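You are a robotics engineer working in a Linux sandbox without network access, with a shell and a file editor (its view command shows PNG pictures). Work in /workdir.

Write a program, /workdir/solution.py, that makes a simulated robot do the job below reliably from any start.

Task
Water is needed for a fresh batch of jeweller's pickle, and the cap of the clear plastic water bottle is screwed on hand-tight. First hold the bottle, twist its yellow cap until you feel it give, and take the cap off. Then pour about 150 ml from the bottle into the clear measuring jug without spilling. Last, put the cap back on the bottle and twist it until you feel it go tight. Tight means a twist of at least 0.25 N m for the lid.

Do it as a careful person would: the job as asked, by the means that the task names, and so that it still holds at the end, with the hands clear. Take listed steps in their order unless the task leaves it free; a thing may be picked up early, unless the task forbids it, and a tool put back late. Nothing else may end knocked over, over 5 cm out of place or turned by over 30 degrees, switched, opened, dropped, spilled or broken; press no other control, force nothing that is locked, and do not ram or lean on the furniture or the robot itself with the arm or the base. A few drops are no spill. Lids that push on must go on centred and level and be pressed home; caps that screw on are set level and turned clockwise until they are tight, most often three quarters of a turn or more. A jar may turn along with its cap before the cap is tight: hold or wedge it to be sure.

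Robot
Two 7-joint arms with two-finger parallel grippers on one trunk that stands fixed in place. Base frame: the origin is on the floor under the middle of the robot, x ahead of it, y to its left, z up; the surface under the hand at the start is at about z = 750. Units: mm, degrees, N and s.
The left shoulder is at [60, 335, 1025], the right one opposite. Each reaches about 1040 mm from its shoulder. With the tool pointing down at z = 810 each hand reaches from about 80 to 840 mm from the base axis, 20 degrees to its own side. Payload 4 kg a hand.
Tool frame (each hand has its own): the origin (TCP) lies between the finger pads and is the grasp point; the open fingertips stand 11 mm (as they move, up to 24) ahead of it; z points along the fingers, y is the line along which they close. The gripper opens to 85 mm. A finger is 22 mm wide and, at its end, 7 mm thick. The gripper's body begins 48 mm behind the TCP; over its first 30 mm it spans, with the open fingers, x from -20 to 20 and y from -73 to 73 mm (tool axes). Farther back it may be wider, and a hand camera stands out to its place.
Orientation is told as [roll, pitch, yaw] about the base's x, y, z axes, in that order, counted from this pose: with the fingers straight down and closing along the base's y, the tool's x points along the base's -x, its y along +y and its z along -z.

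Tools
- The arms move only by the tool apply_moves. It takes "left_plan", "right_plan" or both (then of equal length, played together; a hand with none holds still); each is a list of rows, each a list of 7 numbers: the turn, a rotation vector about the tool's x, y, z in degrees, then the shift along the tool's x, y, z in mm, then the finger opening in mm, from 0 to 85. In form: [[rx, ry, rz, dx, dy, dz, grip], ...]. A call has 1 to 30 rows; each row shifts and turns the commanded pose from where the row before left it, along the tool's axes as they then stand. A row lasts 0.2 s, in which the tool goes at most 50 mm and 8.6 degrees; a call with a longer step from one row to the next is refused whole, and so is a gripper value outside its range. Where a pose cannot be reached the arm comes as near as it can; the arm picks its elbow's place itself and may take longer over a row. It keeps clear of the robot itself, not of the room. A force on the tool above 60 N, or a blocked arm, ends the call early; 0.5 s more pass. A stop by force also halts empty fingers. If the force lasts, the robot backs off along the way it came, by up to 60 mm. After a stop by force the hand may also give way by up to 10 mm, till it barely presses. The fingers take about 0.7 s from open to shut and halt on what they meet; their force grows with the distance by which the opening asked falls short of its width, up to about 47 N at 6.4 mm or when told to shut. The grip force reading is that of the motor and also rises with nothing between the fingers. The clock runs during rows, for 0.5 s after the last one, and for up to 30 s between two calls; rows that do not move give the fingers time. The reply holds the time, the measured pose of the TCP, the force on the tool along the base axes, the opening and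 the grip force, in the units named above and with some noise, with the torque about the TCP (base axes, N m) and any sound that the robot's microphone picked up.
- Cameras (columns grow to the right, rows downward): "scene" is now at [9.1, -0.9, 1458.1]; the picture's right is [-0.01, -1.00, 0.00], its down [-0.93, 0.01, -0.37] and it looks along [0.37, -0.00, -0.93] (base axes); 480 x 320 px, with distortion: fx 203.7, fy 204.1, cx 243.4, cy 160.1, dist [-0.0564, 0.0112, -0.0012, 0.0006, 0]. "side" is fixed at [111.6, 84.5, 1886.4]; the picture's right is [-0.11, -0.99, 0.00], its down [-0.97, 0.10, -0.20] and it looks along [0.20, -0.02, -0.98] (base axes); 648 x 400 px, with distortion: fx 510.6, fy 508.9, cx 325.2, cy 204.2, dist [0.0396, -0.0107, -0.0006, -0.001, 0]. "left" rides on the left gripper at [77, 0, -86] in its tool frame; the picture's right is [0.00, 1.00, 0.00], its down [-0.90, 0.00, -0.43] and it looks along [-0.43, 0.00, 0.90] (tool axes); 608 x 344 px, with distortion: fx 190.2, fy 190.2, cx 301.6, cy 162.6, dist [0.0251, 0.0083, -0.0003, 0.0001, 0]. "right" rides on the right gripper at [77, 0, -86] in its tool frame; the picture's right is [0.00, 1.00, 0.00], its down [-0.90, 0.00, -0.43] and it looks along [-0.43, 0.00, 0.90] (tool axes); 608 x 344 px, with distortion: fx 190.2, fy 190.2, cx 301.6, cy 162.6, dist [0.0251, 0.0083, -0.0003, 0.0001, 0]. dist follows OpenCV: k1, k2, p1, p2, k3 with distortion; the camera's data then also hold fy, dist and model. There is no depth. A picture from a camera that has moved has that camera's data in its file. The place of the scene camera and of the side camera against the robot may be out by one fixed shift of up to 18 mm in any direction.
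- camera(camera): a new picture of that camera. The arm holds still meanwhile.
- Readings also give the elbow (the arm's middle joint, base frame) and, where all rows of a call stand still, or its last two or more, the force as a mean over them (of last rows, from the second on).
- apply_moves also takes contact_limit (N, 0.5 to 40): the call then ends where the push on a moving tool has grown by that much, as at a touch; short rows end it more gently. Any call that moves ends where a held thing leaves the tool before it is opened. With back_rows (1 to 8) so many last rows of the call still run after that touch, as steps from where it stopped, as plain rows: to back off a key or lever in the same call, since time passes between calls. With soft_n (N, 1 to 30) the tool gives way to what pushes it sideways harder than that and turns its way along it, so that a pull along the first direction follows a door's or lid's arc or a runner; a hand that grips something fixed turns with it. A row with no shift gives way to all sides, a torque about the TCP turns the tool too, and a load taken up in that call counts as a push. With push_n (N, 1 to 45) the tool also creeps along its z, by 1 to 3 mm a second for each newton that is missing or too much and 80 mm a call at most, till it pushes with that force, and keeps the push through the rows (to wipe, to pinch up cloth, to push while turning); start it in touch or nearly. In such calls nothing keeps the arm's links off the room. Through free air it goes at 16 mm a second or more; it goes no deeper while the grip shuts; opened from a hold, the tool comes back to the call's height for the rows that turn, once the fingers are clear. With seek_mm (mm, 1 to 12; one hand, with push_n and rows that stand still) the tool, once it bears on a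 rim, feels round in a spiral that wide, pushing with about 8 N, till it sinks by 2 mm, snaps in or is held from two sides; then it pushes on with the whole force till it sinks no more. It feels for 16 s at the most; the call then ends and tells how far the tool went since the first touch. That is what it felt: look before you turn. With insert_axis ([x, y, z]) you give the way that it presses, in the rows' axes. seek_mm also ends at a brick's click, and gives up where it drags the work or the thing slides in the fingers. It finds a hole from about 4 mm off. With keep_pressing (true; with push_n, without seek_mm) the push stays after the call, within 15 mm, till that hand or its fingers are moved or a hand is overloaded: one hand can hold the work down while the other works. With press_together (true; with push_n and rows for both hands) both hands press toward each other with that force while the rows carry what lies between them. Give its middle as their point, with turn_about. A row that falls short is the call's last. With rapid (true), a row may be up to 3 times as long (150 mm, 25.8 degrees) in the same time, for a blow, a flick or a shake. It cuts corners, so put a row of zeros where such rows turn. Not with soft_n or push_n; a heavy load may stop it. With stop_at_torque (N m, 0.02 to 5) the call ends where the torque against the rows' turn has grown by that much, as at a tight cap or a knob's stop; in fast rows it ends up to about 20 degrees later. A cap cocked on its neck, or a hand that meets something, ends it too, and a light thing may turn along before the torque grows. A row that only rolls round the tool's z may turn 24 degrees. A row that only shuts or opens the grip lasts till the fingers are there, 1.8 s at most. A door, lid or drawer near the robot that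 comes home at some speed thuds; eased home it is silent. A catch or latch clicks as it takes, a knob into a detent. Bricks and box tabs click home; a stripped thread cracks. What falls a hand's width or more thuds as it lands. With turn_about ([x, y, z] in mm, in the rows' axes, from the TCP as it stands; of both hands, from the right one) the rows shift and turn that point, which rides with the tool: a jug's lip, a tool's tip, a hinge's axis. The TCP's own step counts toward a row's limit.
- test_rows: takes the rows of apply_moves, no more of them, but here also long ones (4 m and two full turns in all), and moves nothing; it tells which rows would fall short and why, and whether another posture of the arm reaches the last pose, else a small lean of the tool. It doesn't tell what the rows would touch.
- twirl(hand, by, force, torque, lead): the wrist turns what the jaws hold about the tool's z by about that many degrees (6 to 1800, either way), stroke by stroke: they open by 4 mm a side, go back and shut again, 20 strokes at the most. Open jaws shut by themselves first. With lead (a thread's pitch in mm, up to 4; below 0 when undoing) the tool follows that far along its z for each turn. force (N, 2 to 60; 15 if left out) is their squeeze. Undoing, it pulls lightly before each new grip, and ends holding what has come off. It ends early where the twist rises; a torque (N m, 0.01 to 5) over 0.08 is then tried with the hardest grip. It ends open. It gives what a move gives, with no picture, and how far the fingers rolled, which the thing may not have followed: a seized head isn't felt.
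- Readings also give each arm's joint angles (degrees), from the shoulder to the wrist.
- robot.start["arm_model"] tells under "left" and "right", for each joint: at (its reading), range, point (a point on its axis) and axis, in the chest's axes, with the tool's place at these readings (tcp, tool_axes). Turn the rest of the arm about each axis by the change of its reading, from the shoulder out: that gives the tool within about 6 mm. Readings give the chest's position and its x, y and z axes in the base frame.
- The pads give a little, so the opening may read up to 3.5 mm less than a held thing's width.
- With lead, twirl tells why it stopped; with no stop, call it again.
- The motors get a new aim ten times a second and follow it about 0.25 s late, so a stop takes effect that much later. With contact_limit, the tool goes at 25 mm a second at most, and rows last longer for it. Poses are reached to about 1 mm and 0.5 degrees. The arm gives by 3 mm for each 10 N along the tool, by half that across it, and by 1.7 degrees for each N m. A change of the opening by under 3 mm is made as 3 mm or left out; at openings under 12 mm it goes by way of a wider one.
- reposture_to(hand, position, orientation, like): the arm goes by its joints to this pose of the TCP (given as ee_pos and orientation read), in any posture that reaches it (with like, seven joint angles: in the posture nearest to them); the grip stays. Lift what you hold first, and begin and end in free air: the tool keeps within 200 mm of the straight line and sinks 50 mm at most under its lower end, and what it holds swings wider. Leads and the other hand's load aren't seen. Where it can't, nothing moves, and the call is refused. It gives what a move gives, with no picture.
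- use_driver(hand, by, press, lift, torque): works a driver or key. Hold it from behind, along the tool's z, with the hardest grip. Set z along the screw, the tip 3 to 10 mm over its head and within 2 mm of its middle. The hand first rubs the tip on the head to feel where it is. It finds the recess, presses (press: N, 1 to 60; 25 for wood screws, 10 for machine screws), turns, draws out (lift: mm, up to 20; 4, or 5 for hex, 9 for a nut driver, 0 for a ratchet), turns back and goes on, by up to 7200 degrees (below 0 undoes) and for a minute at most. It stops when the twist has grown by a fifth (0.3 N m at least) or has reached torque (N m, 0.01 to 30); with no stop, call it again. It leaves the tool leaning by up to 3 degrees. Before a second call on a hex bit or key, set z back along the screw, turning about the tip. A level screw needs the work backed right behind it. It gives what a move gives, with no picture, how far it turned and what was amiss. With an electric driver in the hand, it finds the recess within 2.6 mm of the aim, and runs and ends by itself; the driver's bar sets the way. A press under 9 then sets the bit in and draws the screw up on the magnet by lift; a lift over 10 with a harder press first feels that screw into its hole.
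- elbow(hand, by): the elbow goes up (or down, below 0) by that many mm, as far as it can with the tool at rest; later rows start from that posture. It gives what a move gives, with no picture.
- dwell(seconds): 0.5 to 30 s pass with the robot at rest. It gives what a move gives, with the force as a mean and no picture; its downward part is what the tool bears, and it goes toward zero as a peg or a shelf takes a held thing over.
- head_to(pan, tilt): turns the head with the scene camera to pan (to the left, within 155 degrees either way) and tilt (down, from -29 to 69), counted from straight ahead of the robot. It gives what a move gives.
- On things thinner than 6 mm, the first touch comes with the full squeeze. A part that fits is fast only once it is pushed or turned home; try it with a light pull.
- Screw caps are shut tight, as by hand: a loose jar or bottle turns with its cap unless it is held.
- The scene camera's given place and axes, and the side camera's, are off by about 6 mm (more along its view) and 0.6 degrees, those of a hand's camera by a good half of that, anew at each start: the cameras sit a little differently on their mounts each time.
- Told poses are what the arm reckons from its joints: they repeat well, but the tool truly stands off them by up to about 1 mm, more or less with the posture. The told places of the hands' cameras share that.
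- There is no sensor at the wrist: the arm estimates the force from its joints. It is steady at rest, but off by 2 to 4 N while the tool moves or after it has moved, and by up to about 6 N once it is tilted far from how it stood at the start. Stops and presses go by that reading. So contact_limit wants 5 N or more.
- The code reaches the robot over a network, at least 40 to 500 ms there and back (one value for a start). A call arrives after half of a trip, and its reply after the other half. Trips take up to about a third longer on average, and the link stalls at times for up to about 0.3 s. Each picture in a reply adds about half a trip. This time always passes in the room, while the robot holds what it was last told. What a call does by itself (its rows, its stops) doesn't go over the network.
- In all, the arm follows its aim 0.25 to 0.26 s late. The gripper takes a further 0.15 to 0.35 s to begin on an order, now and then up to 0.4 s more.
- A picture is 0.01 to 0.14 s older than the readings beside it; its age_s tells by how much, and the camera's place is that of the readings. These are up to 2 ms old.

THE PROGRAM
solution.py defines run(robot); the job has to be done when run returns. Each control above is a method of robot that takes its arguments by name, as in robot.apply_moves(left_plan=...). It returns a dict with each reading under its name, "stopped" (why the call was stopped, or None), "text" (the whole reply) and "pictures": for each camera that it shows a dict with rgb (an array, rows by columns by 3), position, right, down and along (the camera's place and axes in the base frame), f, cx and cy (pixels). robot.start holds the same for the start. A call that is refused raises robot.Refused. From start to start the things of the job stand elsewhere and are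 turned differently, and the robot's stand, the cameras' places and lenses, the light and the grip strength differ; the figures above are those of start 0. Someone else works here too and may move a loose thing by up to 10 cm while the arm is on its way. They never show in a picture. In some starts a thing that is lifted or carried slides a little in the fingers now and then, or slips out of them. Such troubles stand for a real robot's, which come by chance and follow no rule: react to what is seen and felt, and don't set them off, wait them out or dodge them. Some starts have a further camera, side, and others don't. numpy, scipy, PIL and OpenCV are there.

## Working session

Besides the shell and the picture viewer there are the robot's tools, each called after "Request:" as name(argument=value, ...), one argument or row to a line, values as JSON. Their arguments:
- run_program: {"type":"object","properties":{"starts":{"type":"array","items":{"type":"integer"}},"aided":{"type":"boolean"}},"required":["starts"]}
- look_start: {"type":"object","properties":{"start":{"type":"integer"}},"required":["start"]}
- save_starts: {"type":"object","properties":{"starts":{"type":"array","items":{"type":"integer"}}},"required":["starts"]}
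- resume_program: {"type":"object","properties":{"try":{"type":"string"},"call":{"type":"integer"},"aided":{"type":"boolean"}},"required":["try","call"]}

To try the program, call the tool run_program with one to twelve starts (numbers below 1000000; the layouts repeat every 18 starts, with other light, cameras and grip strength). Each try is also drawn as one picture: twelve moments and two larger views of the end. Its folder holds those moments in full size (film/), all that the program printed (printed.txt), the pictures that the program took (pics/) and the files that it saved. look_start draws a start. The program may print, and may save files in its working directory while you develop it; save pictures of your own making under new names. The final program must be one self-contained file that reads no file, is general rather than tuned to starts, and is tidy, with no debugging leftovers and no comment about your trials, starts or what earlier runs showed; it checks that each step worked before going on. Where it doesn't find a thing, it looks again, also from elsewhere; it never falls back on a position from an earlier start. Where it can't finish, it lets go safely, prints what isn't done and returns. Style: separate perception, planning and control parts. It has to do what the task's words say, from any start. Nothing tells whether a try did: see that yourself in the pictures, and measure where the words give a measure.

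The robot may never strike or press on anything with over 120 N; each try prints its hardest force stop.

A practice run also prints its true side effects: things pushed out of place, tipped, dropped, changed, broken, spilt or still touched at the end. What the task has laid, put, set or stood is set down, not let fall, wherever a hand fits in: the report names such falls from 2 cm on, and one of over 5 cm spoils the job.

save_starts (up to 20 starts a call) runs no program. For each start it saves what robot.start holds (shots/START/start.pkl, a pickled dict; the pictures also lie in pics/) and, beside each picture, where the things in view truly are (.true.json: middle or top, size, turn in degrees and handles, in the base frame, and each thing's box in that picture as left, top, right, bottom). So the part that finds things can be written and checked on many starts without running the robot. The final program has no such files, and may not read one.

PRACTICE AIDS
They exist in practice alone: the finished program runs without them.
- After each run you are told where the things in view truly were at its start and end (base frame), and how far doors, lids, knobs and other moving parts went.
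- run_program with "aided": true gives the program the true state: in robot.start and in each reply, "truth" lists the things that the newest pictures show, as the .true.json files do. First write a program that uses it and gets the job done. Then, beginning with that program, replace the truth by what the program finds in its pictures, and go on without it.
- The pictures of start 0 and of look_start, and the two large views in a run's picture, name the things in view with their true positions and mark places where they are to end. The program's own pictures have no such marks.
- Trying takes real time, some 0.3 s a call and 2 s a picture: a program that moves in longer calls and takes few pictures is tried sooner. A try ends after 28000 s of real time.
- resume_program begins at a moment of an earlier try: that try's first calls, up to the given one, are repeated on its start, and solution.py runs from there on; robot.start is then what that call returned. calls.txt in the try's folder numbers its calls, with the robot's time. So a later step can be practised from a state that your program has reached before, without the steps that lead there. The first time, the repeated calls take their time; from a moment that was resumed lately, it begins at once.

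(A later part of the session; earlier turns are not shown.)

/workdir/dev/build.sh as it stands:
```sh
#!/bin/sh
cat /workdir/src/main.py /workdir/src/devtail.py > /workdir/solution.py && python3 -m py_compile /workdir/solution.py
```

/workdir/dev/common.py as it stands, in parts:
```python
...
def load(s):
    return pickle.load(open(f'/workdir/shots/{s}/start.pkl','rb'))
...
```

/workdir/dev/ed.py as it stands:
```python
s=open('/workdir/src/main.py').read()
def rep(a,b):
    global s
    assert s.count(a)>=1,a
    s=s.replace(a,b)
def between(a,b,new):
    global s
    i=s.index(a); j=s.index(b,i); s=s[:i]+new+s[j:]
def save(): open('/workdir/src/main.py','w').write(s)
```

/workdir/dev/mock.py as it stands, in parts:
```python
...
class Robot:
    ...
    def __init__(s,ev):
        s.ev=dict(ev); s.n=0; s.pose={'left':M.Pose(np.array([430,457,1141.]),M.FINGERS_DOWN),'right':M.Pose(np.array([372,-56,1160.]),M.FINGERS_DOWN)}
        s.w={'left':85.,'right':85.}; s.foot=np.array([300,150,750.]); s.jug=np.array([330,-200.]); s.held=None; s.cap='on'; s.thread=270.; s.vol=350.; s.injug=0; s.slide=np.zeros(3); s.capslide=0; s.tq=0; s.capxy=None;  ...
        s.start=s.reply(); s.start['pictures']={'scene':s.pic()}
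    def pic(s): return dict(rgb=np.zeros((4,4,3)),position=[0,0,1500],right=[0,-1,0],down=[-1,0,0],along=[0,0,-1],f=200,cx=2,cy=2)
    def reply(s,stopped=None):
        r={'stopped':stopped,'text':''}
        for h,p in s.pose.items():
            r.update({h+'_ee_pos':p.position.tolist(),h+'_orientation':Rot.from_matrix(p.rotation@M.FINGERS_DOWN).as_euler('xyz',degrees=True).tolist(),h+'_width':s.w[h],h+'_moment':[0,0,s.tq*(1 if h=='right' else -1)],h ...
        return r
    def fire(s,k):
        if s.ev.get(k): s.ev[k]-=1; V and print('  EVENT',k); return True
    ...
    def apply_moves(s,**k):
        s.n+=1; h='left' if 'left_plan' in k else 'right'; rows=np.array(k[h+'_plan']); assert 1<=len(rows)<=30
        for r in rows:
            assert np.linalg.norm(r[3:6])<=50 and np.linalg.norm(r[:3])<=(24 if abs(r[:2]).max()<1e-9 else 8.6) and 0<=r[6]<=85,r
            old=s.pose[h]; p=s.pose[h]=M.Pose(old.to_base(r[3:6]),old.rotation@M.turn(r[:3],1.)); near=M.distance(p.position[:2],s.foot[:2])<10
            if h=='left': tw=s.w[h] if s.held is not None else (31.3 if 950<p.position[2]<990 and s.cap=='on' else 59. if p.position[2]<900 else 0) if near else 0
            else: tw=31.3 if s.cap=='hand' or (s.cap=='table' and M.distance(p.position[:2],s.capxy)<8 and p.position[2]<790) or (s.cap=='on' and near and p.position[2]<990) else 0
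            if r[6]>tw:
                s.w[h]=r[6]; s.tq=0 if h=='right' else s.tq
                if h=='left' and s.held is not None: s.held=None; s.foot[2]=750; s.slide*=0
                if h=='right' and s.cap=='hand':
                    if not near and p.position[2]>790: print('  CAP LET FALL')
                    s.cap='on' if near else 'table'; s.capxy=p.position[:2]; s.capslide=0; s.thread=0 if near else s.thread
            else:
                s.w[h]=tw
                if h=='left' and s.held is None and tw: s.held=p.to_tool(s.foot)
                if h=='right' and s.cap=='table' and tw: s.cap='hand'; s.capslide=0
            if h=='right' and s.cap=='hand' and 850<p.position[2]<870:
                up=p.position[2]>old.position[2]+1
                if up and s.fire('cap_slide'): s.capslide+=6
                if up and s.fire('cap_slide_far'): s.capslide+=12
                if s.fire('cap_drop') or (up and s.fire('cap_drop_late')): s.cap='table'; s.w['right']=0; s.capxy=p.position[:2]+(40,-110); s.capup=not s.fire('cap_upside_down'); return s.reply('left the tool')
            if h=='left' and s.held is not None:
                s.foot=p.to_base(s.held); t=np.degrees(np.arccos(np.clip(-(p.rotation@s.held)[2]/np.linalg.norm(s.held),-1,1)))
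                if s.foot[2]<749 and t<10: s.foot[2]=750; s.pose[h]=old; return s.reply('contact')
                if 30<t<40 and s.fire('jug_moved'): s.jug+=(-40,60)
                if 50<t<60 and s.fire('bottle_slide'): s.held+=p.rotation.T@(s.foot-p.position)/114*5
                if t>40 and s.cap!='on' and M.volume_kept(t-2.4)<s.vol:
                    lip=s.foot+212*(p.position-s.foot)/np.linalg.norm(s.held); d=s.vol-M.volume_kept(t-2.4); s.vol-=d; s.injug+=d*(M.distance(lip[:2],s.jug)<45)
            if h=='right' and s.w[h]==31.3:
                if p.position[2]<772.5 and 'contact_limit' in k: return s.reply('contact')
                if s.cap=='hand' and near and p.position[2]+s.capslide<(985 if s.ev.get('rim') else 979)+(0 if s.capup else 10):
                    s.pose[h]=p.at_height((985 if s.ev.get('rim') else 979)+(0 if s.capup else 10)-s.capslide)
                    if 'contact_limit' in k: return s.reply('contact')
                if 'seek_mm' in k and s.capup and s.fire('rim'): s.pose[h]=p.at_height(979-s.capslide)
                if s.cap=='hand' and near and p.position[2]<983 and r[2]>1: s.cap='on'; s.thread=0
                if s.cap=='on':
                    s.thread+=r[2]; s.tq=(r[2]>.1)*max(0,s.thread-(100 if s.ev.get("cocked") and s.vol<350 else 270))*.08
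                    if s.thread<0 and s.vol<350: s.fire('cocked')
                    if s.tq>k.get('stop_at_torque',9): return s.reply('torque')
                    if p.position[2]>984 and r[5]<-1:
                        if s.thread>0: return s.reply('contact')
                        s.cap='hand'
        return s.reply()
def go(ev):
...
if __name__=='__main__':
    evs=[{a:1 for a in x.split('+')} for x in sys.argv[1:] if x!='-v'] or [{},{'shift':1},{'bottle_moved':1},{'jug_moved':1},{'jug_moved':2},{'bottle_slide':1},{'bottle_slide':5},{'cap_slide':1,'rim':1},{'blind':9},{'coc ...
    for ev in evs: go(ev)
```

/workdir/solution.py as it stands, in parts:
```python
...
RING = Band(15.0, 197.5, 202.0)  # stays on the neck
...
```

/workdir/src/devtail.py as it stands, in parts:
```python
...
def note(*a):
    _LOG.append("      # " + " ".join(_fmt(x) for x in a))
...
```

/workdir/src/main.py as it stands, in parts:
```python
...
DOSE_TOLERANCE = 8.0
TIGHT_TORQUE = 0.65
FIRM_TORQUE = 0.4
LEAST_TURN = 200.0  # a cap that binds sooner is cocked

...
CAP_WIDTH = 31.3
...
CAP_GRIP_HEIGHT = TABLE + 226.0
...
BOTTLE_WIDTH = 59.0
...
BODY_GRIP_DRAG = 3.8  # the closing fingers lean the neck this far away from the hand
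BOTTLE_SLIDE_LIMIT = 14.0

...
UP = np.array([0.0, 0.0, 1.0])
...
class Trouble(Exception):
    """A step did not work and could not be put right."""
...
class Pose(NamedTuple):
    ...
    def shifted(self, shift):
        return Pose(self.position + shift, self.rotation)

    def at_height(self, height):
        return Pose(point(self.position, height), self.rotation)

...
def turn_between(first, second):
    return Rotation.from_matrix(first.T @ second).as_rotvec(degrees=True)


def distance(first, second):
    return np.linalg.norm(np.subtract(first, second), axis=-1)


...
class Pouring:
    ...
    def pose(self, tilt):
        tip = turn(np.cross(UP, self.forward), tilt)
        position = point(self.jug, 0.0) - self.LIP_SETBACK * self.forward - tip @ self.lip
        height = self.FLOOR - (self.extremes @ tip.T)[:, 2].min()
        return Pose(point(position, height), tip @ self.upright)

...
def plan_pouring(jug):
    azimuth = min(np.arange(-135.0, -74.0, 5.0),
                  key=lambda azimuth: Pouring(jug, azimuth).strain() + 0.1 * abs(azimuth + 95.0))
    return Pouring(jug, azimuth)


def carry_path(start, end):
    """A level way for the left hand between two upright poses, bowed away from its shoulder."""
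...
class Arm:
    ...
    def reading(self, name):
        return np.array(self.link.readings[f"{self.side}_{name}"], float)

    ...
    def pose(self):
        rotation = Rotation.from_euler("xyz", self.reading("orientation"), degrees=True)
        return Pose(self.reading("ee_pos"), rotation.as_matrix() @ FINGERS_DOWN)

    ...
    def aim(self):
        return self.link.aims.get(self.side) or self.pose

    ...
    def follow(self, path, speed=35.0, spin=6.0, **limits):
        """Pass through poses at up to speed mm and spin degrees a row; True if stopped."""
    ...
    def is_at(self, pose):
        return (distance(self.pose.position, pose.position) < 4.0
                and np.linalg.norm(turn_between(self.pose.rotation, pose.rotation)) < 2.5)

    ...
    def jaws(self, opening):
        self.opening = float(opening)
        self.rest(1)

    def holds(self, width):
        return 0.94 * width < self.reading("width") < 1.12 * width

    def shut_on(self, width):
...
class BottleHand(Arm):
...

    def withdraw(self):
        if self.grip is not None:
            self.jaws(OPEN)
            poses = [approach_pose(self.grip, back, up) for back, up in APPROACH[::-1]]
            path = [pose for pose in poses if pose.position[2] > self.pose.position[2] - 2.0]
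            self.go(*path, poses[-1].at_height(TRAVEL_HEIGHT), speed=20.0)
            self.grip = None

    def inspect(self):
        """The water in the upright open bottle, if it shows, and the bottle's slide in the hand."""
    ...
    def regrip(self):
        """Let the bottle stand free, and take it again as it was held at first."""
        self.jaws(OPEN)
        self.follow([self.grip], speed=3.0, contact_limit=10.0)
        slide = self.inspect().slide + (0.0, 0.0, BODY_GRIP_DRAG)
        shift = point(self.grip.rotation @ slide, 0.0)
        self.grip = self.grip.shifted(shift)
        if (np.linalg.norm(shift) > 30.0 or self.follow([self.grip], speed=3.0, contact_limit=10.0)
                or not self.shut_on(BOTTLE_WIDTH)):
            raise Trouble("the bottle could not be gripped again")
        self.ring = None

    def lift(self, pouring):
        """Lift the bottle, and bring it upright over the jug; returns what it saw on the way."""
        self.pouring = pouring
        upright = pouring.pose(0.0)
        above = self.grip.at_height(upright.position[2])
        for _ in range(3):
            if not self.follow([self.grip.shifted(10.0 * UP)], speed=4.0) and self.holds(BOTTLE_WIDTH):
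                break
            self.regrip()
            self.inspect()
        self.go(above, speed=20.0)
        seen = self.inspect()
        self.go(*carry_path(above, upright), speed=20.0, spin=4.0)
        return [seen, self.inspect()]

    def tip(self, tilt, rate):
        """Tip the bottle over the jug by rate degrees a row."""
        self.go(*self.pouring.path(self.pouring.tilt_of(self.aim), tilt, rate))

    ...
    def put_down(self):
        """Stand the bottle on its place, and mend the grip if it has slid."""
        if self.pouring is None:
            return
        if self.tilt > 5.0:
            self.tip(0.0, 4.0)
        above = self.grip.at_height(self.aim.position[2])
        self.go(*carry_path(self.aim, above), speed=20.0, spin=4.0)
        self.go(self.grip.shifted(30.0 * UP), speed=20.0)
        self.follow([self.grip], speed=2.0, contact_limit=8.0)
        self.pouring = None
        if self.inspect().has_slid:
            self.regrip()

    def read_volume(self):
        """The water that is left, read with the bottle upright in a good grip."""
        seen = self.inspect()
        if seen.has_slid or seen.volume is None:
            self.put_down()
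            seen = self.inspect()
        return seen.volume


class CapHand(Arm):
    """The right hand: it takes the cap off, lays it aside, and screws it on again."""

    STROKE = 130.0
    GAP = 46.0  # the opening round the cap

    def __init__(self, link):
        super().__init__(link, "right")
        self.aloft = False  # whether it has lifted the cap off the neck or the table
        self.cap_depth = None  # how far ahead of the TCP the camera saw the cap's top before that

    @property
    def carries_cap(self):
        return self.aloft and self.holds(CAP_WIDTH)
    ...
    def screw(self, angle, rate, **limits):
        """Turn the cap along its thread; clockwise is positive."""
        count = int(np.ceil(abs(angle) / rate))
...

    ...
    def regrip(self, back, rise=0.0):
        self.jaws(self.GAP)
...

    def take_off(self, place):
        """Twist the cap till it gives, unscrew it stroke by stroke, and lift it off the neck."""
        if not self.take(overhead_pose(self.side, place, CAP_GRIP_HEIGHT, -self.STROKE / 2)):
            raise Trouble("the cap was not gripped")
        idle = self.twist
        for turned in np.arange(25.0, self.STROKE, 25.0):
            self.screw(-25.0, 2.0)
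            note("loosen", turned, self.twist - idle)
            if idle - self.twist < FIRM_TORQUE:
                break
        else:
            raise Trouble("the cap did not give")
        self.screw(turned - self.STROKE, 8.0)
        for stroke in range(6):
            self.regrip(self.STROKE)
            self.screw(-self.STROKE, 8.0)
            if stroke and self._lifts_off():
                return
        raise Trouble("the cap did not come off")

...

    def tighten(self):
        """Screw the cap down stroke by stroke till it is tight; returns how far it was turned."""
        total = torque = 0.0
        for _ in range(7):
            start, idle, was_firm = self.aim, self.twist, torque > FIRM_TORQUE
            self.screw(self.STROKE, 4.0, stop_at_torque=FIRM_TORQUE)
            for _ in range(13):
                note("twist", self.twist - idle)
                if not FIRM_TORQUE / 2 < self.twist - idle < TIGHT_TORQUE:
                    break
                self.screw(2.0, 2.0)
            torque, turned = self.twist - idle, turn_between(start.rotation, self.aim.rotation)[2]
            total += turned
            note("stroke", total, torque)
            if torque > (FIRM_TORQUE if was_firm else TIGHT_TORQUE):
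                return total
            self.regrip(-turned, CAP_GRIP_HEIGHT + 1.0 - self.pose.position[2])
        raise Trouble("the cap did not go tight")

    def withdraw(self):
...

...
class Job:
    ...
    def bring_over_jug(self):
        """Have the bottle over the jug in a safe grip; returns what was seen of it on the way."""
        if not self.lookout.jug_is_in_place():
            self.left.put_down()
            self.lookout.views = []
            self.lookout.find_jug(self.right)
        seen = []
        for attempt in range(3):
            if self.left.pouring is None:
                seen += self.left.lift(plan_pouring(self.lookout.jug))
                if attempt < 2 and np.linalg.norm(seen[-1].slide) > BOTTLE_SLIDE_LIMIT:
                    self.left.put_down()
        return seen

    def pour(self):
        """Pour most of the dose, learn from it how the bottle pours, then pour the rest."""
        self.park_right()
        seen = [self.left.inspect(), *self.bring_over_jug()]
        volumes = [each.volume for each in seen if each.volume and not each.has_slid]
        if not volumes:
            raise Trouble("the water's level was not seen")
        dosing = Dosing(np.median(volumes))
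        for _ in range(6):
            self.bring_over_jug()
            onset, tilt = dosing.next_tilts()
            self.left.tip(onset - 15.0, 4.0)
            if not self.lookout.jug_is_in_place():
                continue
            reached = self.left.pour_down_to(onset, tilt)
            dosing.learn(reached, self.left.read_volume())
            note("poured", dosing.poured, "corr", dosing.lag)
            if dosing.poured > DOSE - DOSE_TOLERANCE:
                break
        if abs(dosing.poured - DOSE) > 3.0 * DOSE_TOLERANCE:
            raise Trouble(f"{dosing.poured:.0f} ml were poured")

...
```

```bash
cd /workdir; grep -v ' cam scene' runs/014_start9/log.txt | sed -n '78,112p' | cut -c1-250; python3 - <<'E'
import json,glob,numpy as np
for side,lo,hi in (('left',55,66),('right',29,35)):
    v=[]
    for f in glob.glob('runs/01[34]_*/rec.json'):
        for r in json.load(open(f)):
            q=r['r']
            if r['name']!='camera' and lo<q[side+'_width']<hi: v.append((q[side+'_grip_force'],q[side+'_width'],f.split('/')[1],r['n']))
    v.sort(); print(side,len(v)); 
    import collections
    print(collections.Counter(int(a[0]//3)*3 for a in v))
    print([a for a in v if 3<a[0]<30][:30])
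E
```

```text
      >> stopped in row 13 (right hand): the force on the tool changed by as much as was asked; the commanded pose now lies on the row's line, as far along as the tool got
63 R apply1  t=144 p 314.1 58.2 773.4 o 0 -0.1 -53.4 F 0 2.5 1.7 M -0.37 0 -0.01 w 46.4 q 65 42 13 103 -15 37 83 | M 0.19 w 58.3
64 R apply14  t=147 p 313.6 57.8 1049.5 o 0 0 -53.4 F -0.7 2.1 -0.2 M -0.29 -0.1 -0.16 w 46.4 q 68 22 18 80 -6 80 76 | M 0.19 w 58.3
65 R repos  t=153 p 280.3 -534.8 1080.2 o -0.3 -0.1 -179.8 F 0 1.2 0.7 M -0.25 -0.05 -0.05 w 46.4 q -29 -1 14 102 0 80 43 | M 0.15 w 58.3
66 L apply5  t=154 p 353.2 209.8 864.6 o 0.3 75.2 105.4 F -2 0.5 -2.2 M -0.24 -0.03 0.14 w 58.3 q -44 59 -7 137 110 -63 13 | M -0.04 w 46.4
67 cam left bottle 353 209 857 y33 t0 jug 248 -349 822 y20 t0 lid 314 58 756 y63 t0
      # level 116.5 0.0611 323.7 [0.0 0.0 0.0]
68 cam right bottle 353 209 857 y33 t0 jug 248 -349 822 y20 t0 lid 314 58 756 y63 t0
      # jug check right 0.796 0.765
69 L apply3  t=156 p 353.5 208.3 874.5 o 0.3 75.1 105.5 F -1.9 0 -3.7 M -0.14 -0.09 0.02 w 60.8 q -44 57 -8 138 110 -64 12 | M -0.05 w 46.4
70 L apply9  t=158 p 353.3 207.8 940.7 o -0.6 75.1 104.2 F -1.9 -1.2 -0.9 M -0.29 -0.02 0.08 w 31.2 q -44 43 -9 139 113 -69 -0 | M 0.0 w 46.4
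      >> stopped in row 4 (left hand): the held thing left the tool; the commanded pose is now the measured one
71 L apply13  t=161 p 354.8 208.8 948.6 o -6.5 75.9 98.8 F 4 0.3 17.1 M -0.17 -0.73 0.07 w 27.2 q -45 43 -10 139 113 -70 0 | M 0.0 w 46.4
72 L apply1  t=162 p 354.4 207.8 948.4 o -3.5 76 101.7 F 8.7 1.3 40.1 M -0.31 -1.29 0 w 27.2 q -45 43 -9 139 113 -70 -0 | M 0.0 w 46.4
73 L apply14  t=165 p 354.7 207.3 948.4 o -3.4 75.8 101.8 F 8.1 1.2 37.5 M -0.19 -1.24 0.09 w 27.2 q -45 42 -10 139 113 -69 -0 | M 0.02 w 46.4
74 L apply1  t=166 p 354.5 208 948.2 o -1.6 76.5 103.5 F 9.6 1.8 41.8 M -0.09 -1.36 0.14 w 27.2 q -45 43 -9 139 113 -70 -0 | M 0.01 w 46.4
75 R repos  t=167 p 280.1 -535 1080.2 o -0.3 -0.1 -179.8 F 1 0.4 0.4 M -0.14 0.12 0 w 46.4 q -29 -1 14 102 0 80 43 | M 0.15 w 27.2
76 L apply1  t=169 p 351.3 210.1 925.5 o 8.6 73.1 112.9 F -2.2 -0.2 -1 M 0.02 0.04 0.14 w 85.1 q -44 44 -8 139 114 -67 -2 | M -0.06 w 46.4
77 L apply15  t=172 p 332.6 312.8 1118.2 o 8.3 72.8 112.6 F -2.4 0.3 -1 M -0.11 -0.17 0.22 w 85.1 q -55 16 -1 119 131 -103 -37 | M -0.03 w 46.4
78 L apply1  t=173 p 325.6 315.4 1129.2 o -0.6 75.2 104.4 F -2.2 -0.3 -2.9 M -0.3 -0.19 0.12 w 85.1 q -56 15 -1 120 130 -105 -34 | M -0.02 w 46.4
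left 961
Counter({36: 385, 39: 235, 45: 162, 42: 128, 0: 41, 33: 8, 27: 1, 48: 1})
[(27.1, 59.7, '014_start9', 36)]
right 589
Counter({39: 216, 42: 117, 45: 96, 48: 75, 36: 51, 18: 23, 15: 11})
[(16.3, 31.3, '014_start13', 126), (16.5, 31.1, '014_start11', 194), (16.6, 31.1, '014_start11', 158), (16.6, 31.1, '014_start11', 184), (16.6, 31.1, '014_start11', 189), (16.6, 31.3, '014_start13', 36), (16.7, 31.3, '014_start13', 41), (16.8, 31.3, '014_start13', 30), (17.2, 31.3, '014_start13', 113), (17.8, 31.5, '014_start9', 45), (17.8, 31.5, '014_start9', 51), (18.0, 31.5, '014_start9', 56), (18.1, 31.2, '014_start4', 114), (18.5, 31.2, '014_start14', 113), (18.6, 31.2, '014_start4', 120), (18.7, 31.2, '014_start14', 51), (18.8, 31.2, '014_start14', 56), (18.8, 31.2, '014_start4', 33), (18.8, 31.2, '014_start4', 44), (19.0, 31.2, '014_start4', 103), (19.1, 31.2, '014_start4', 39), (19.2, 31.1, '014_start11', 174), (19.4, 31.1, '014_start11', 179), (19.4, 31.2, '014_start14', 45), (19.5, 31.5, '014_start11', 51), (19.6, 31.1, '014_start11', 144), (19.9, 31.5, '014_start11', 56), (20.0, 31.1, '014_start10', 30), (20.0, 31.1, '014_start10', 115), (20.1, 31.1, '014_start10', 36)]
```

```bash
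cd /workdir; python3 - <<'E'
import json,glob,numpy as np
for f in sorted(glob.glob('runs/01[34]_*/rec.json')):
    R=json.load(open(f))
    print(f.split('/')[1],[(r['n'],r['r']['left_width'],r['r']['left_grip_force']) for i,r in enumerate(R) if r['name']=='apply_moves' and 50<r['r']['left_width']<70 and (i==0 or abs(R[i-1]['r']['left_grip_force']-r['r']['left_grip_force'])>3 or abs(R[i-1]['r']['left_width']-r['r']['left_width'])>0.6)])
R=json.load(open('runs/014_start9/rec.json'))
for r in R[66:79]: print(r['n'],r['r']['left_width'],r['r']['left_grip_force'],r['r']['left_contact_force'],[(t['name'],t['centre'],t['tilt']) for t in r['truth'] if t['name']=='water bottle'])
E
grep -n -A12 "held thing left" runs/013_start9/log.txt | cut -c1-200 | head -30; cat runs/014_start9/printed.txt
```

```text
013_start10 [(21, 59.9, 41.0), (55, 58.8, 37.3), (76, 58.5, 41.4), (109, 58.5, 40.7)]
013_start11 [(12, 60.5, 0.1), (19, 60.5, 0.1), (34, 59.1, 42.5), (87, 59.1, 42.1), (95, 58.4, 39.5), (118, 58.4, 42.5), (128, 50.8, 38.1), (129, 51.4, 40.7)]
013_start22 [(24, 60.0, 37.6)]
013_start4 [(24, 59.7, 47.1), (77, 58.9, 47.6), (85, 58.1, 45.3), (108, 57.8, 47.8)]
013_start8 [(12, 60.4, 0.0), (19, 60.4, 0.0), (34, 60.0, 39.1)]
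013_start9 [(12, 60.4, 0.1), (19, 60.4, 0.1), (34, 58.3, 46.6), (89, 58.0, 46.4), (122, 58.0, 46.1)]
014_start10 [(21, 59.9, 39.3)]
014_start11 [(13, 60.5, 0.0), (21, 60.5, 0.1), (36, 59.5, 39.7), (97, 58.8, 37.6), (129, 58.4, 38.0)]
014_start13 [(21, 59.1, 41.3), (137, 58.3, 37.2)]
014_start14 [(13, 60.4, 0.1), (21, 60.4, 0.1), (36, 59.6, 37.4), (134, 60.0, 0.1), (142, 60.4, 0.1)]
014_start4 [(24, 59.7, 45.0)]
014_start9 [(13, 60.4, 0.1), (21, 60.4, 0.0), (36, 59.7, 27.1), (37, 58.3, 46.2), (69, 60.8, 1.3)]
67 58.3 46.2 [-2.0, 0.5, -2.2] [('water bottle', [353.0, 209.0, 857.0], 0)]
68 58.3 46.2 [-2.0, 0.5, -2.2] [('water bottle', [353.0, 209.0, 857.0], 0)]
69 60.8 1.3 [-1.9, 0.0, -3.7] [('water bottle', [353.0, 209.0, 857.0], 0)]
70 31.2 46.4 [-1.9, -1.2, -0.9] [('water bottle', [354.0, 200.0, 857.0], 1)]
71 27.2 46.9 [4.0, 0.3, 17.1] [('water bottle', [360.0, 203.0, 857.0], 3)]
72 27.2 46.5 [8.7, 1.3, 40.1] [('water bottle', [360.0, 203.0, 857.0], 3)]
73 27.2 47.3 [8.1, 1.2, 37.5] [('water bottle', [360.0, 203.0, 857.0], 3)]
74 27.2 47.3 [9.6, 1.8, 41.8] [('water bottle', [360.0, 203.0, 857.0], 3)]
75 27.2 46.8 [8.3, 1.0, 41.0] [('water bottle', [359.0, 202.0, 857.0], 3)]
76 85.1 0.1 [-2.2, -0.2, -1.0] [('water bottle', [364.0, 203.0, 856.0], 0)]
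77 85.1 0.1 [-2.4, 0.3, -1.0] [('water bottle', [364.0, 203.0, 856.0], 0)]
78 85.1 0.1 [-2.2, -0.3, -2.9] [('water bottle', [364.0, 203.0, 856.0], 0)]
165:      >> stopped (right hand): the held thing left the tool; the commanded pose is now the measured one
166-126 R apply21  t=273 p 360.1 206 1048.2 o -0.4 -0.3 -54 F -0.4 0.4 2 M -0.17 -0.09 -0.05 w 0 q 52 50 -33 35 25 100 56 | M 0.12 w 58
167-127 R apply1  t=273 p 356.4 209 1050.1 o 0.6 0 -53.5 F -0.6 0.8 -0.9 M -0.26 -0.12 0 w 0 q 52 49 -34 36 25 99 56 | M 0.11 w 58
168-128 cam right bottle 358 200 857 y30 t1 jug 248 -349 822 y20 t0
169-129 R apply1  t=275 p 356.6 208.9 1050.2 o 0.6 0 -53.5 F -0.6 0.9 -0.8 M -0.28 -0.11 0 w 49.6 q 52 49 -34 36 25 99 56 | M 0.1 w 58
170-130 R repos  t=280 p 279.8 -535.1 1080.4 o 0 0.2 179.8 F -0.8 -0.1 0.6 M -0.03 -0.07 -0.14 w 49.6 q -33 -2 10 102 0 80 43 | M 0.15 w 58
171-131 L apply1  t=281 p 355.9 208.3 864 o 1.3 75.1 106.6 F -2.6 -0.1 -1.5 M -0.12 -0.12 0.15 w 85.1 q -44 59 -8 137 109 -63 12 | M -0.11 w 49.6
172-132 L apply18  t=285 p 328.2 315.3 1130.2 o 1.1 74.8 106 F -2.3 -0.6 -2.4 M -0.26 -0.15 0.2 w 85.1 q -55 15 -0 119 130 -105 -35 | M -0.12 w 49.6
Not done: pouring the water (the left hand did not get to [ 354.  209. 1040.])
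Not done: screwing the cap on (the left hand did not get to [354. 209. 941.])
```

```bash
cd /workdir/src; cat > /tmp/e.py <<'E'
from ed import *
rep("TIGHT_TORQUE = 0.65\nFIRM_TORQUE = 0.4\n","TIGHT_TORQUE = 0.6\nLOOSE_TORQUE = 0.4\n")
rep("idle - self.twist < FIRM_TORQUE","idle - self.twist < LOOSE_TORQUE")
rep("""        return 0.94 * width < self.reading("width") < 1.12 * width
""","""        return 0.94 * width < self.reading("width") < 1.12 * width and self.reading("grip_force") > 6.0
""")
between("    def tighten(self):","    def withdraw(self):\n        self.jaws(self.GAP)",'''    def tighten(self):
        """Screw the cap down till it binds, and binds again at once; returns how far it turned."""
        total, bound = 0.0, False
        for _ in range(10):
            start, bound_before = self.aim, bound
            bound = self.screw(self.TIGHTENING_STROKE, 3.0, stop_at_torque=TIGHT_TORQUE)
            turned = turn_between(start.rotation, self.aim.rotation)[2]
            total += turned
            note("stroke", total, bound)
            if bound and bound_before and turned < 10.0 and self.holds(CAP_WIDTH):
                return total
            self.regrip(-turned, CAP_GRIP_HEIGHT + 1.0 - self.pose.position[2])
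        raise Trouble("the cap did not go tight")

''')
rep("    STROKE = 130.0\n","    STROKE = 130.0\n    TIGHTENING_STROKE = 90.0\n")
rep("""            raise Trouble("the bottle could not be gripped again")
        self.ring = None
""","""            raise Trouble("the bottle could not be gripped again")
        self.ring = None
        self.inspect()

    def carry(self, *path, speed=20.0):
        \"\"\"Move the upright bottle; False if it has not stayed in the fingers.\"\"\"
        return not self.follow(path, speed=speed, spin=4.0) and self.holds(BOTTLE_WIDTH)
""")
between("    def lift(self, pouring):","    def tip(self, tilt, rate):",'''    def lift(self, pouring):
        """Bring the bottle upright over the jug; returns what it saw on the way, None at a slip."""
        self.pouring = pouring
        upright = pouring.pose(0.0)
        above = self.grip.at_height(upright.position[2])
        if not (self.carry(self.grip.shifted(10.0 * UP), speed=4.0) and self.carry(above)):
            return None
        seen = self.inspect()
        return [seen, self.inspect()] if self.carry(*carry_path(above, upright)) else None

''')
between("        above = self.grip.at_height(self.aim.position[2])\n        self.go(*carry_path(self.aim, above)","    def read_volume(self):",'''        above, low = self.grip.at_height(self.aim.position[2]), self.grip.shifted(30.0 * UP)
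        if not self.is_at(above):
            self.go(*carry_path(self.aim, above), speed=20.0, spin=4.0)
        if self.holds(BOTTLE_WIDTH) and above.position[2] > low.position[2]:
            self.carry(low)
        self.follow([self.grip], speed=2.0, contact_limit=8.0)
        self.pouring = None
        if not self.holds(BOTTLE_WIDTH) or self.inspect().has_slid:
            self.regrip()

''')
between("        seen = []\n        for attempt in range(3):\n            if self.left.pouring is None:","    def pour(self):",'''        if self.left.pouring is not None:
            return []
        for tolerance in BOTTLE_SLIDE_LIMITS:
            seen = self.left.lift(plan_pouring(self.lookout.jug))
            if seen and np.linalg.norm(seen[-1].slide) < tolerance:
                return seen
            self.left.put_down()
        raise Trouble("the bottle keeps slipping in the fingers")

''')
rep("BOTTLE_SLIDE_LIMIT = 14.0","BOTTLE_SLIDE_LIMITS = (14.0, 14.0, 22.0, 22.0)  # lift by lift")
save()
E
PYTHONPATH=../dev python3 /tmp/e.py
cd ../dev; python3 - <<'E'
s=open('mock.py').read()
s=s.replace("h+'_width':s.w[h],","h+'_width':s.w[h],h+'_grip_force':s.gf[h],")
s=s.replace("s.seeks=0\n","s.seeks=0; s.gf={'left':0,'right':0}\n")
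s=s.replace("            if r[6]>tw:\n","            s.gf[h]=0 if r[6]>tw else 40\n            if r[6]>tw:\n")
s=s.replace("                if 30<t<40 and s.fire('jug_moved')","""                if s.w[h]>50 and s.foot[2]>755 and p.position[2]>old.position[2] and (s.fire('bottle_out') or (s.foot[2]>780 and s.fire('bottle_out_late')) or (not s.ev.get('bottle_out_late') and M.distance(s.foot[:2],s.jug)<230 and s.fire('bottle_lost'))):
                    s.held=None; s.foot[2]=750; s.foot[1]-=6; s.gf[h]=1; s.w[h]=60.8; return s.reply('left the tool' if p.position[2]>880 else None)
                if 30<t<40 and s.fire('jug_moved')""")
s=s.replace("{'no_jug':1},","{'bottle_out':1},{'bottle_out':2},{'bottle_out_late':1},{'bottle_lost':1},{'no_jug':1},")
s=s.replace("s.thread+=r[2]; s.tq=(r[2]>.1)*max(0,s.thread-(100 if s.ev.get(\"cocked\") and s.vol<350 else 270))*.08","s.thread+=r[2]; s.tq=(r[2]>.1)*max(0,s.thread-(100 if s.ev.get(\"cocked\") and s.vol<350 else 270))*.12")
open('mock.py','w').write(s)
E
python3 mock.py
```

```text
{} calls 130 jug 150 spilt 0 cap on 279 foot [300. 150. 750.] hands [(1130, 85), (1080, 46)] unfired []
{'shift': 1} calls 160 jug 150 spilt 0 cap on 279 foot [300. 150. 750.] hands [(1050, 60), (1080, 46)] unfired []
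{'bottle_moved': 1} calls 147 jug 150 spilt 0 cap on 279 foot [330. 100. 750.] hands [(1130, 85), (1080, 46)] unfired []
{'jug_moved': 1} calls 154 jug 150 spilt 0 cap on 279 foot [300. 150. 750.] hands [(1130, 85), (1080, 46)] unfired []
{'jug_moved': 2} calls 154 jug 150 spilt 0 cap on 279 foot [300. 150. 750.] hands [(1130, 85), (1080, 46)] unfired []
{'bottle_slide': 1} calls 153 jug 150 spilt 0 cap on 279 foot [300. 150. 750.] hands [(1130, 85), (1080, 46)] unfired []
{'bottle_slide': 5} calls 153 jug 150 spilt 0 cap on 279 foot [300. 150. 750.] hands [(1130, 85), (1080, 46)] unfired []
{'cap_slide': 1, 'rim': 1} calls 135 jug 150 spilt 0 cap on 279 foot [300. 150. 750.] hands [(1130, 85), (1080, 46)] unfired []
{'blind': 9} calls 146 jug 141 spilt 0 cap on 279 foot [300. 150. 750.] hands [(1130, 85), (1080, 46)] unfired ['blind']
{'cocked': 1} calls 186 jug 150 spilt 0 cap on 279 foot [300. 150. 750.] hands [(1130, 85), (1080, 46)] unfired []
{'cap_drop': 1} calls 131 jug 150 spilt 0 cap on 279 foot [300. 150. 750.] hands [(1130, 85), (1080, 46)] unfired []
{'cap_drop_late': 1} calls 149 jug 150 spilt 0 cap on 279 foot [300. 150. 750.] hands [(1130, 85), (1080, 46)] unfired []
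{'cap_slide_far': 2} calls 152 jug 150 spilt 0 cap on 279 foot [300. 150. 750.] hands [(1130, 85), (1080, 46)] unfired []
{'no_rest': 1} calls 116 jug 150 spilt 0 cap on 279 foot [300. 150. 750.] hands [(1130, 85), (1080, 46)] unfired ['no_rest']
Not done: screwing the cap on (the cap did not go on straight)
{'cap_drop': 1, 'cap_upside_down': 1} calls 223 jug 150 spilt 0 cap table -120 foot [300. 150. 750.] hands [(1130, 85), (1080, 46)] unfired []
{'bottle_out': 1} calls 143 jug 150 spilt 0 cap on 279 foot [300. 144. 750.] hands [(1130, 85), (1080, 46)] unfired []
{'bottle_out': 2} calls 156 jug 150 spilt 0 cap on 279 foot [300. 138. 750.] hands [(1130, 85), (1080, 46)] unfired []
{'bottle_out_late': 1} calls 144 jug 150 spilt 0 cap on 279 foot [300. 144. 750.] hands [(1130, 85), (1080, 46)] unfired []
Not done: pouring the water (the left hand did not get to [ 441. -210.  990.])
Not done: screwing the cap on (the bottle could not be gripped again)
{'bottle_lost': 1} calls 73 jug 0 spilt 0 cap table -120 foot [ 374. -210.  750.] hands [(1130, 85), (1080, 46)] unfired []
Not done: taking the cap off, pouring and capping (the jug was not found)
{'no_jug': 1} calls 30 jug 0 spilt 0 cap on 270 foot [300. 150. 750.] hands [(1141, 85), (1080, 46)] unfired ['no_jug']
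Not done: taking the cap off, pouring and capping (the bottle was not found)
{'no_bottle': 1} calls 20 jug 0 spilt 0 cap on 270 foot [300. 150. 750.] hands [(1130, 85), (1080, 46)] unfired ['no_bottle']
```

```bash
cd /workdir/src; cat > /tmp/e.py <<'E'
from ed import *
rep("""        if not self.is_at(above):
            self.go(*carry_path(self.aim, above), speed=20.0, spin=4.0)
""","""        if not self.is_at(above):
            if self.reading("width") < RING.radius:
                self.grip, self.pouring = self.aim, None
                raise Trouble("the bottle has slipped out of the fingers")
            self.go(*carry_path(self.aim, above), speed=20.0, spin=4.0)
""")
rep("""        self.left.put_down()
        for _ in range(5):
            neck =""","""        self.left.put_down()
        if not self.left.holds(BOTTLE_WIDTH):
            raise Trouble("the bottle is not held")
        for _ in range(5):
            neck =""")
save()
E
PYTHONPATH=../dev python3 /tmp/e.py; cd ../dev; sed -i "s/s.gf\[h\]=1; s.w\[h\]=60.8;/s.gf[h]=1; s.w[h]=60.8 if p.position[2]<950 else 0;/; s/(31.3 if 950<p.position\[2\]<990 and s.cap=='on' else 59. if p.position\[2\]<900 else 0)/(31.3 if 950<p.position[2]<990 and s.cap=='on' else 59. if p.position[2]<900 else 0)/" mock.py; python3 mock.py bottle_lost bottle_out bottle_out_late; cd ..; sh dev/build.sh; wc solution.py
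```

```text
Not done: pouring the water (the left hand did not get to [ 441. -210.  990.])
Not done: screwing the cap on (the bottle has slipped out of the fingers)
{'bottle_lost': 1} calls 64 jug 0 spilt 0 cap table -120 foot [ 374. -210.  750.] hands [(1130, 85), (1080, 46)] unfired []
{'bottle_out': 1} calls 143 jug 150 spilt 0 cap on 279 foot [300. 144. 750.] hands [(1130, 85), (1080, 46)] unfired []
{'bottle_out_late': 1} calls 144 jug 150 spilt 0 cap on 279 foot [300. 144. 750.] hands [(1130, 85), (1080, 46)] unfired []
 1476  7264 64647 solution.py
```

Request:
run_program(
  starts=[9,11,1,15],
  aided=true,
)

```text
start 9: the program ran to its end; ended at 747 s after 302 calls; force stops 0; side effects: none; picture: runs/015_start9/film.png
truly, at the start (base frame, mm): water bottle middle [384.0, 240.0, 856.0], turned 34.0 degrees; measuring jug middle [263.0, -344.0, 822.0], turned 20.0 degrees; lid middle [384.0, 240.0, 960.0], turned 34.0 degrees; butane can middle [405.0, 400.0, 833.0], turned 90.0 degrees; lilac case lid middle [522.0, 104.0, 822.0], turned to -0.0 degrees (shut 0.0, open 105.0); steel heat shield middle [539.0, -45.0, 785.0], turned 90.0 degrees; torch igniter button middle [665.0, 275.0, 897.0], slid to -0.0 (shut 0.0, open 5.0); torch gas knob middle [665.0, 300.0, 875.0], turned to 0.0 degrees (shut 0.0, open 120.0); lilac case middle [521.0, 104.0, 784.0], turned 90.0 degrees; third hand swivel middle [640.0, -71.0, 818.0], turned to 0.0 degrees (shut -80.0, open 80.0); third hand arm middle [660.0, -101.0, 818.0], turned to 0.0 degrees (shut -25.0, open 50.0)
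truly, at the end (base frame, mm): water bottle middle [384.0, 240.0, 856.0], turned 28.0 degrees; measuring jug middle [263.0, -344.0, 822.0], turned 20.0 degrees; lid middle [384.0, 240.0, 960.0], turned -39.0 degrees; butane can middle [405.0, 400.0, 833.0], turned 90.0 degrees; lilac case lid middle [522.0, 104.0, 822.0], turned to -0.0 degrees (shut 0.0, open 105.0); torch igniter button middle [665.0, 275.0, 897.0], slid to -0.0 (shut 0.0, open 5.0); torch gas knob middle [665.0, 300.0, 875.0], turned to 0.0 degrees (shut 0.0, open 120.0); lilac case middle [521.0, 104.0, 784.0], turned 90.0 degrees; butane blowtorch middle [665.0, 260.0, 821.0], turned 90.0 degrees; bench lamp middle [610.0, -526.0, 985.0], turned 90.0 degrees; brush pot middle [510.0, -430.0, 792.0], turned 90.0 degrees; ring cone middle [425.0, 500.0, 789.0], turned 90.0 degrees; steel heat shield middle [539.0, -45.0, 785.0], turned 90.0 degrees; lamp button middle [564.0, -566.0, 776.0], slid to -0.0 (shut 0.0, open 3.0); wide silver ring middle [690.0, 380.0, 760.0], turned 90.0 degrees
truly, parts that move: lilac case lid turns from 0 (shut) to 105 (open) degrees: -0 at the start, -0 to -0 on the way, -0 at the end; torch igniter button slides from 0 (shut) to 5 (open) mm: -0 at the start, -0 to -0 on the way, -0 at the end; torch gas knob turns from 0 (shut) to 120 (open) degrees: 0 at the start, 0 to 0 on the way, 0 at the end; third hand swivel turns from -80 (shut) to 80 (open) degrees: 0 at the start, 0 to 0 on the way, 0 at the end; third hand arm turns from -25 (shut) to 50 (open) degrees: 0 at the start, 0 to 0 on the way, 0 at the end; lamp button slides from 0 (shut) to 3 (open) mm: -0 at the start, -0 to -0 on the way, -0 at the end; third hand jaw turns from 0 (shut) to 10 (open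) degrees: -0 at the start, -0 to -0 on the way, -0 at the end

start 11: the program ran to its end; ended at 366 s after 159 calls; force stops 0; side effects: none; picture: runs/015_start11/film.png
truly, at the start (base frame, mm): water bottle middle [433.0, 112.0, 856.0], turned 22.0 degrees; measuring jug middle [353.0, -286.0, 822.0], turned 151.0 degrees; lid middle [433.0, 112.0, 960.0], turned 22.0 degrees; steel heat shield middle [589.0, -45.0, 785.0], turned 90.0 degrees; quench bowl middle [605.0, -175.0, 773.0], turned 90.0 degrees; flux brush middle [534.0, -289.0, 753.0], turned 94.0 degrees; third hand swivel middle [690.0, -71.0, 818.0], turned to 0.0 degrees (shut -80.0, open 80.0); third hand jaw middle [720.0, -139.0, 826.0], turned to -0.0 degrees (shut 0.0, open 10.0); third hand arm middle [710.0, -101.0, 818.0], turned to 0.0 degrees (shut -25.0, open 50.0); lilac case lid middle [572.0, 103.0, 822.0], turned to -0.0 degrees (shut 0.0, open 105.0); flux dish middle [620.0, -300.0, 760.0], turned 90.0 degrees
truly, at the end (base frame, mm): water bottle middle [413.0, 111.0, 856.0], turned 28.0 degrees; measuring jug middle [353.0, -286.0, 822.0], turned 151.0 degrees; lid middle [413.0, 111.0, 960.0], turned 151.0 degrees; brush pot middle [560.0, -430.0, 792.0], turned 90.0 degrees; bench lamp middle [660.0, -526.0, 985.0], turned 90.0 degrees; butane can middle [456.0, 400.0, 833.0], turned 90.0 degrees; lilac case lid middle [572.0, 103.0, 822.0], turned to -0.0 degrees (shut 0.0, open 105.0); lamp button middle [614.0, -566.0, 776.0], slid to -0.0 (shut 0.0, open 3.0); flux brush middle [534.0, -289.0, 753.0], turned 94.0 degrees; lilac case middle [572.0, 103.0, 784.0], turned 90.0 degrees; flux dish middle [620.0, -300.0, 760.0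], turned 90.0 degrees
truly, parts that move: third hand swivel turns from -80 (shut) to 80 (open) degrees: 0 at the start, 0 to 0 on the way, 0 at the end; third hand jaw turns from 0 (shut) to 10 (open) degrees: -0 at the start, -0 to -0 on the way, -0 at the end; third hand arm turns from -25 (shut) to 50 (open) degrees: 0 at the start, 0 to 0 on the way, 0 at the end; lilac case lid turns from 0 (shut) to 105 (open) degrees: -0 at the start, -0 to -0 on the way, -0 at the end; lamp button slides from 0 (shut) to 3 (open) mm: -0 at the start, -0 to -0 on the way, -0 at the end; torch igniter button slides from 0 (shut) to 5 (open) mm: -0 at the start, -0 to -0 on the way, -0 at the end; torch gas knob turns from 0 (shut) to 120 (open) degrees: 0 at the start, 0 to 0 on the way, 0 at the end

start 1: the program ran to its end; ended at 480 s after 202 calls; force stops 0; side effects: none; picture: runs/015_start1/film.png
truly, at the start (base frame, mm): water bottle middle [216.0, 108.0, 856.0], turned 80.0 degrees; measuring jug middle [335.0, -232.0, 822.0], turned -131.0 degrees; lid middle [216.0, 108.0, 960.0], turned 80.0 degrees; steel heat shield middle [539.0, -95.0, 785.0], turned 90.0 degrees; butane can middle [422.0, 350.0, 833.0], turned 90.0 degrees; third hand swivel middle [640.0, -121.0, 818.0], turned to 0.0 degrees (shut -80.0, open 80.0); quench bowl middle [555.0, -225.0, 773.0], turned 90.0 degrees; lilac case lid middle [522.0, 53.0, 822.0], turned to -0.0 degrees (shut 0.0, open 105.0); third hand arm middle [660.0, -151.0, 818.0], turned to 0.0 degrees (shut -25.0, open 50.0); third hand jaw middle [670.0, -189.0, 826.0], turned to -0.0 degrees (shut 0.0, open 10.0); torch igniter button middle [665.0, 225.0, 897.0], slid to -0.0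 (shut 0.0, open 5.0); torch gas knob middle [665.0, 250.0, 875.0], turned to 0.0 degrees (shut 0.0, open 120.0); flux brush middle [484.0, -339.0, 753.0], turned 94.0 degrees; third hand stand middle [640.0, -122.0, 781.0], turned 90.0 degrees; lilac case middle [522.0, 53.0, 784.0], turned 90.0 degrees; flux dish middle [570.0, -350.0, 760.0], turned 90.0 degrees
truly, at the end (base frame, mm): water bottle middle [217.0, 108.0, 856.0], turned 74.0 degrees; measuring jug middle [335.0, -232.0, 822.0], turned -130.0 degrees; lid middle [217.0, 108.0, 960.0], turned -88.0 degrees; brush pot middle [510.0, -480.0, 792.0], turned 90.0 degrees; flux brush middle [484.0, -339.0, 753.0], turned 94.0 degrees; lilac case lid middle [522.0, 53.0, 822.0], turned to -0.0 degrees (shut 0.0, open 105.0); bench lamp middle [610.0, -576.0, 985.0], turned 90.0 degrees; butane can middle [422.0, 350.0, 833.0], turned 90.0 degrees; flux dish middle [570.0, -350.0, 760.0], turned 90.0 degrees; lilac case middle [522.0, 53.0, 784.0], turned 90.0 degrees; quench bowl middle [555.0, -225.0, 773.0], turned 90.0 degrees; lamp button middle [564.0, -616.0, 776.0], slid to -0.0 (shut 0.0, open 3.0); steel heat shield middle [539.0, -95.0, 785.0], turned 90.0 degrees
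truly, parts that move: third hand swivel turns from -80 (shut) to 80 (open) degrees: 0 at the start, 0 to 0 on the way, 0 at the end; lilac case lid turns from 0 (shut) to 105 (open) degrees: -0 at the start, -0 to -0 on the way, -0 at the end; third hand arm turns from -25 (shut) to 50 (open) degrees: 0 at the start, 0 to 0 on the way, 0 at the end; third hand jaw turns from 0 (shut) to 10 (open) degrees: -0 at the start, -0 to -0 on the way, -0 at the end; torch igniter button slides from 0 (shut) to 5 (open) mm: -0 at the start, -0 to -0 on the way, -0 at the end; torch gas knob turns from 0 (shut) to 120 (open) degrees: 0 at the start, 0 to 0 on the way, 0 at the end; lamp button slides from 0 (shut) to 3 (open) mm: -0 at the start, -0 to -0 on the way, -0 at the end

start 15: the program ran to its end; ended at 328 s after 136 calls; force stops 0; side effects: none; picture: runs/015_start15/film.png
truly, at the start (base frame, mm): water bottle middle [212.0, 148.0, 856.0], turned -155.0 degrees; measuring jug middle [271.0, -121.0, 822.0], turned -70.0 degrees; lid middle [212.0, 148.0, 960.0], turned -155.0 degrees; lilac case lid middle [522.0, 103.0, 822.0], turned to -0.0 degrees (shut 0.0, open 105.0); steel heat shield middle [539.0, -45.0, 785.0], turned 90.0 degrees; lilac case middle [522.0, 103.0, 784.0], turned 90.0 degrees; third hand swivel middle [640.0, -71.0, 818.0], turned to 0.0 degrees (shut -80.0, open 80.0); butane can middle [430.0, 400.0, 833.0], turned 90.0 degrees; third hand arm middle [660.0, -101.0, 818.0], turned to 0.0 degrees (shut -25.0, open 50.0); quench bowl middle [555.0, -175.0, 773.0], turned 90.0 degrees; third hand jaw middle [670.0, -139.0, 826.0], turned to -0.0 degrees (shut 0.0, open 10.0); third hand stand middle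 [640.0, -72.0, 781.0], turned 90.0 degrees; torch igniter button middle [665.0, 275.0, 897.0], slid to -0.0 (shut 0.0, open 5.0)
truly, at the end (base frame, mm): water bottle middle [212.0, 146.0, 856.0], turned -157.0 degrees; measuring jug middle [271.0, -121.0, 822.0], turned -69.0 degrees; lid middle [212.0, 146.0, 960.0], turned -33.0 degrees; flux brush middle [484.0, -289.0, 753.0], turned 94.0 degrees; butane can middle [430.0, 400.0, 833.0], turned 90.0 degrees; brush pot middle [510.0, -430.0, 792.0], turned 90.0 degrees; quench bowl middle [555.0, -175.0, 773.0], turned 90.0 degrees; flux dish middle [570.0, -300.0, 760.0], turned 90.0 degrees; lilac case lid middle [522.0, 103.0, 822.0], turned to -0.0 degrees (shut 0.0, open 105.0)
truly, parts that move: lilac case lid turns from 0 (shut) to 105 (open) degrees: -0 at the start, -0 to -0 on the way, -0 at the end; third hand swivel turns from -80 (shut) to 80 (open) degrees: 0 at the start, 0 to 0 on the way, 0 at the end; third hand arm turns from -25 (shut) to 50 (open) degrees: 0 at the start, 0 to 0 on the way, 0 at the end; third hand jaw turns from 0 (shut) to 10 (open) degrees: -0 at the start, -0 to -0 on the way, -0 at the end; torch igniter button slides from 0 (shut) to 5 (open) mm: -0 at the start, -0 to -0 on the way, -0 at the end; torch gas knob turns from 0 (shut) to 120 (open) degrees: 0 at the start, 0 to 0 on the way, 0 at the end
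```

```bash
cd /workdir; for s in 9 11 1 15; do echo == $s; cat runs/015_start$s/printed.txt; grep -E '#|>>' runs/015_start$s/log.txt | grep -E 'poured|cap rest|set on|sought|stroke|left the tool|loosen' | sed 's/ *# //' | cut -c1-80 | tr '\n' ';'; echo; done
```

```text
== 9
loosen 25.0 -0.175;cap rest [313.4 59.1 773.0];      >> stopped in row 21 (right hand): the held thing left the tool; the comma;      >> stopped in row 8 (left hand): the held thing left the tool; the command;poured 108.9 corr 2.23;poured 162.6 corr 1.8;set on -1 3.7;sought 3.5 [1.8 5.5 -11.5];cap rest [296.1 55.9 773.0];set on 2.25 4.75;sought 5.15 [1.0 5.5 -13.1];cap rest [296.1 55.9 773.0];set on 0 5.1;sought 5.1 [1.7 5.1 -10.9];cap rest [296.1 55.9 773.0];set on 2.75 -1.45;stroke 90.0 False;stroke 180.0 False;stroke 270.0 False;stroke 276.4 True;stroke 278.6 True;
== 11
loosen 25.0 -0.075;cap rest [354.0 -29.0 773.0];poured 93.3 corr 2.34;poured 149.9 corr 2.22;set on 0.25 -3.75;stroke 90.0 False;stroke 180.0 False;stroke 270.0 False;stroke 274.6 True;stroke 276.2 True;
== 1
loosen 25.0 -0.065;cap rest [276.1 -43.0 773.0];poured 105.3 corr 1.65;poured 142.1 corr 1.71;set on -2.75 -4.75;stroke 90.0 False;stroke 180.0 False;stroke 270.0 False;stroke 284.1 True;stroke 289.3 True;
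== 15
loosen 25.0 -0.045;cap rest [342.9 67.1 773.0];poured 99.0 corr 2.13;poured 149.9 corr 1.97;set on 0.25 -1.95;stroke 90.0 False;stroke 180.0 False;stroke 270.0 False;stroke 273.8 True;stroke 276.2 True;
```

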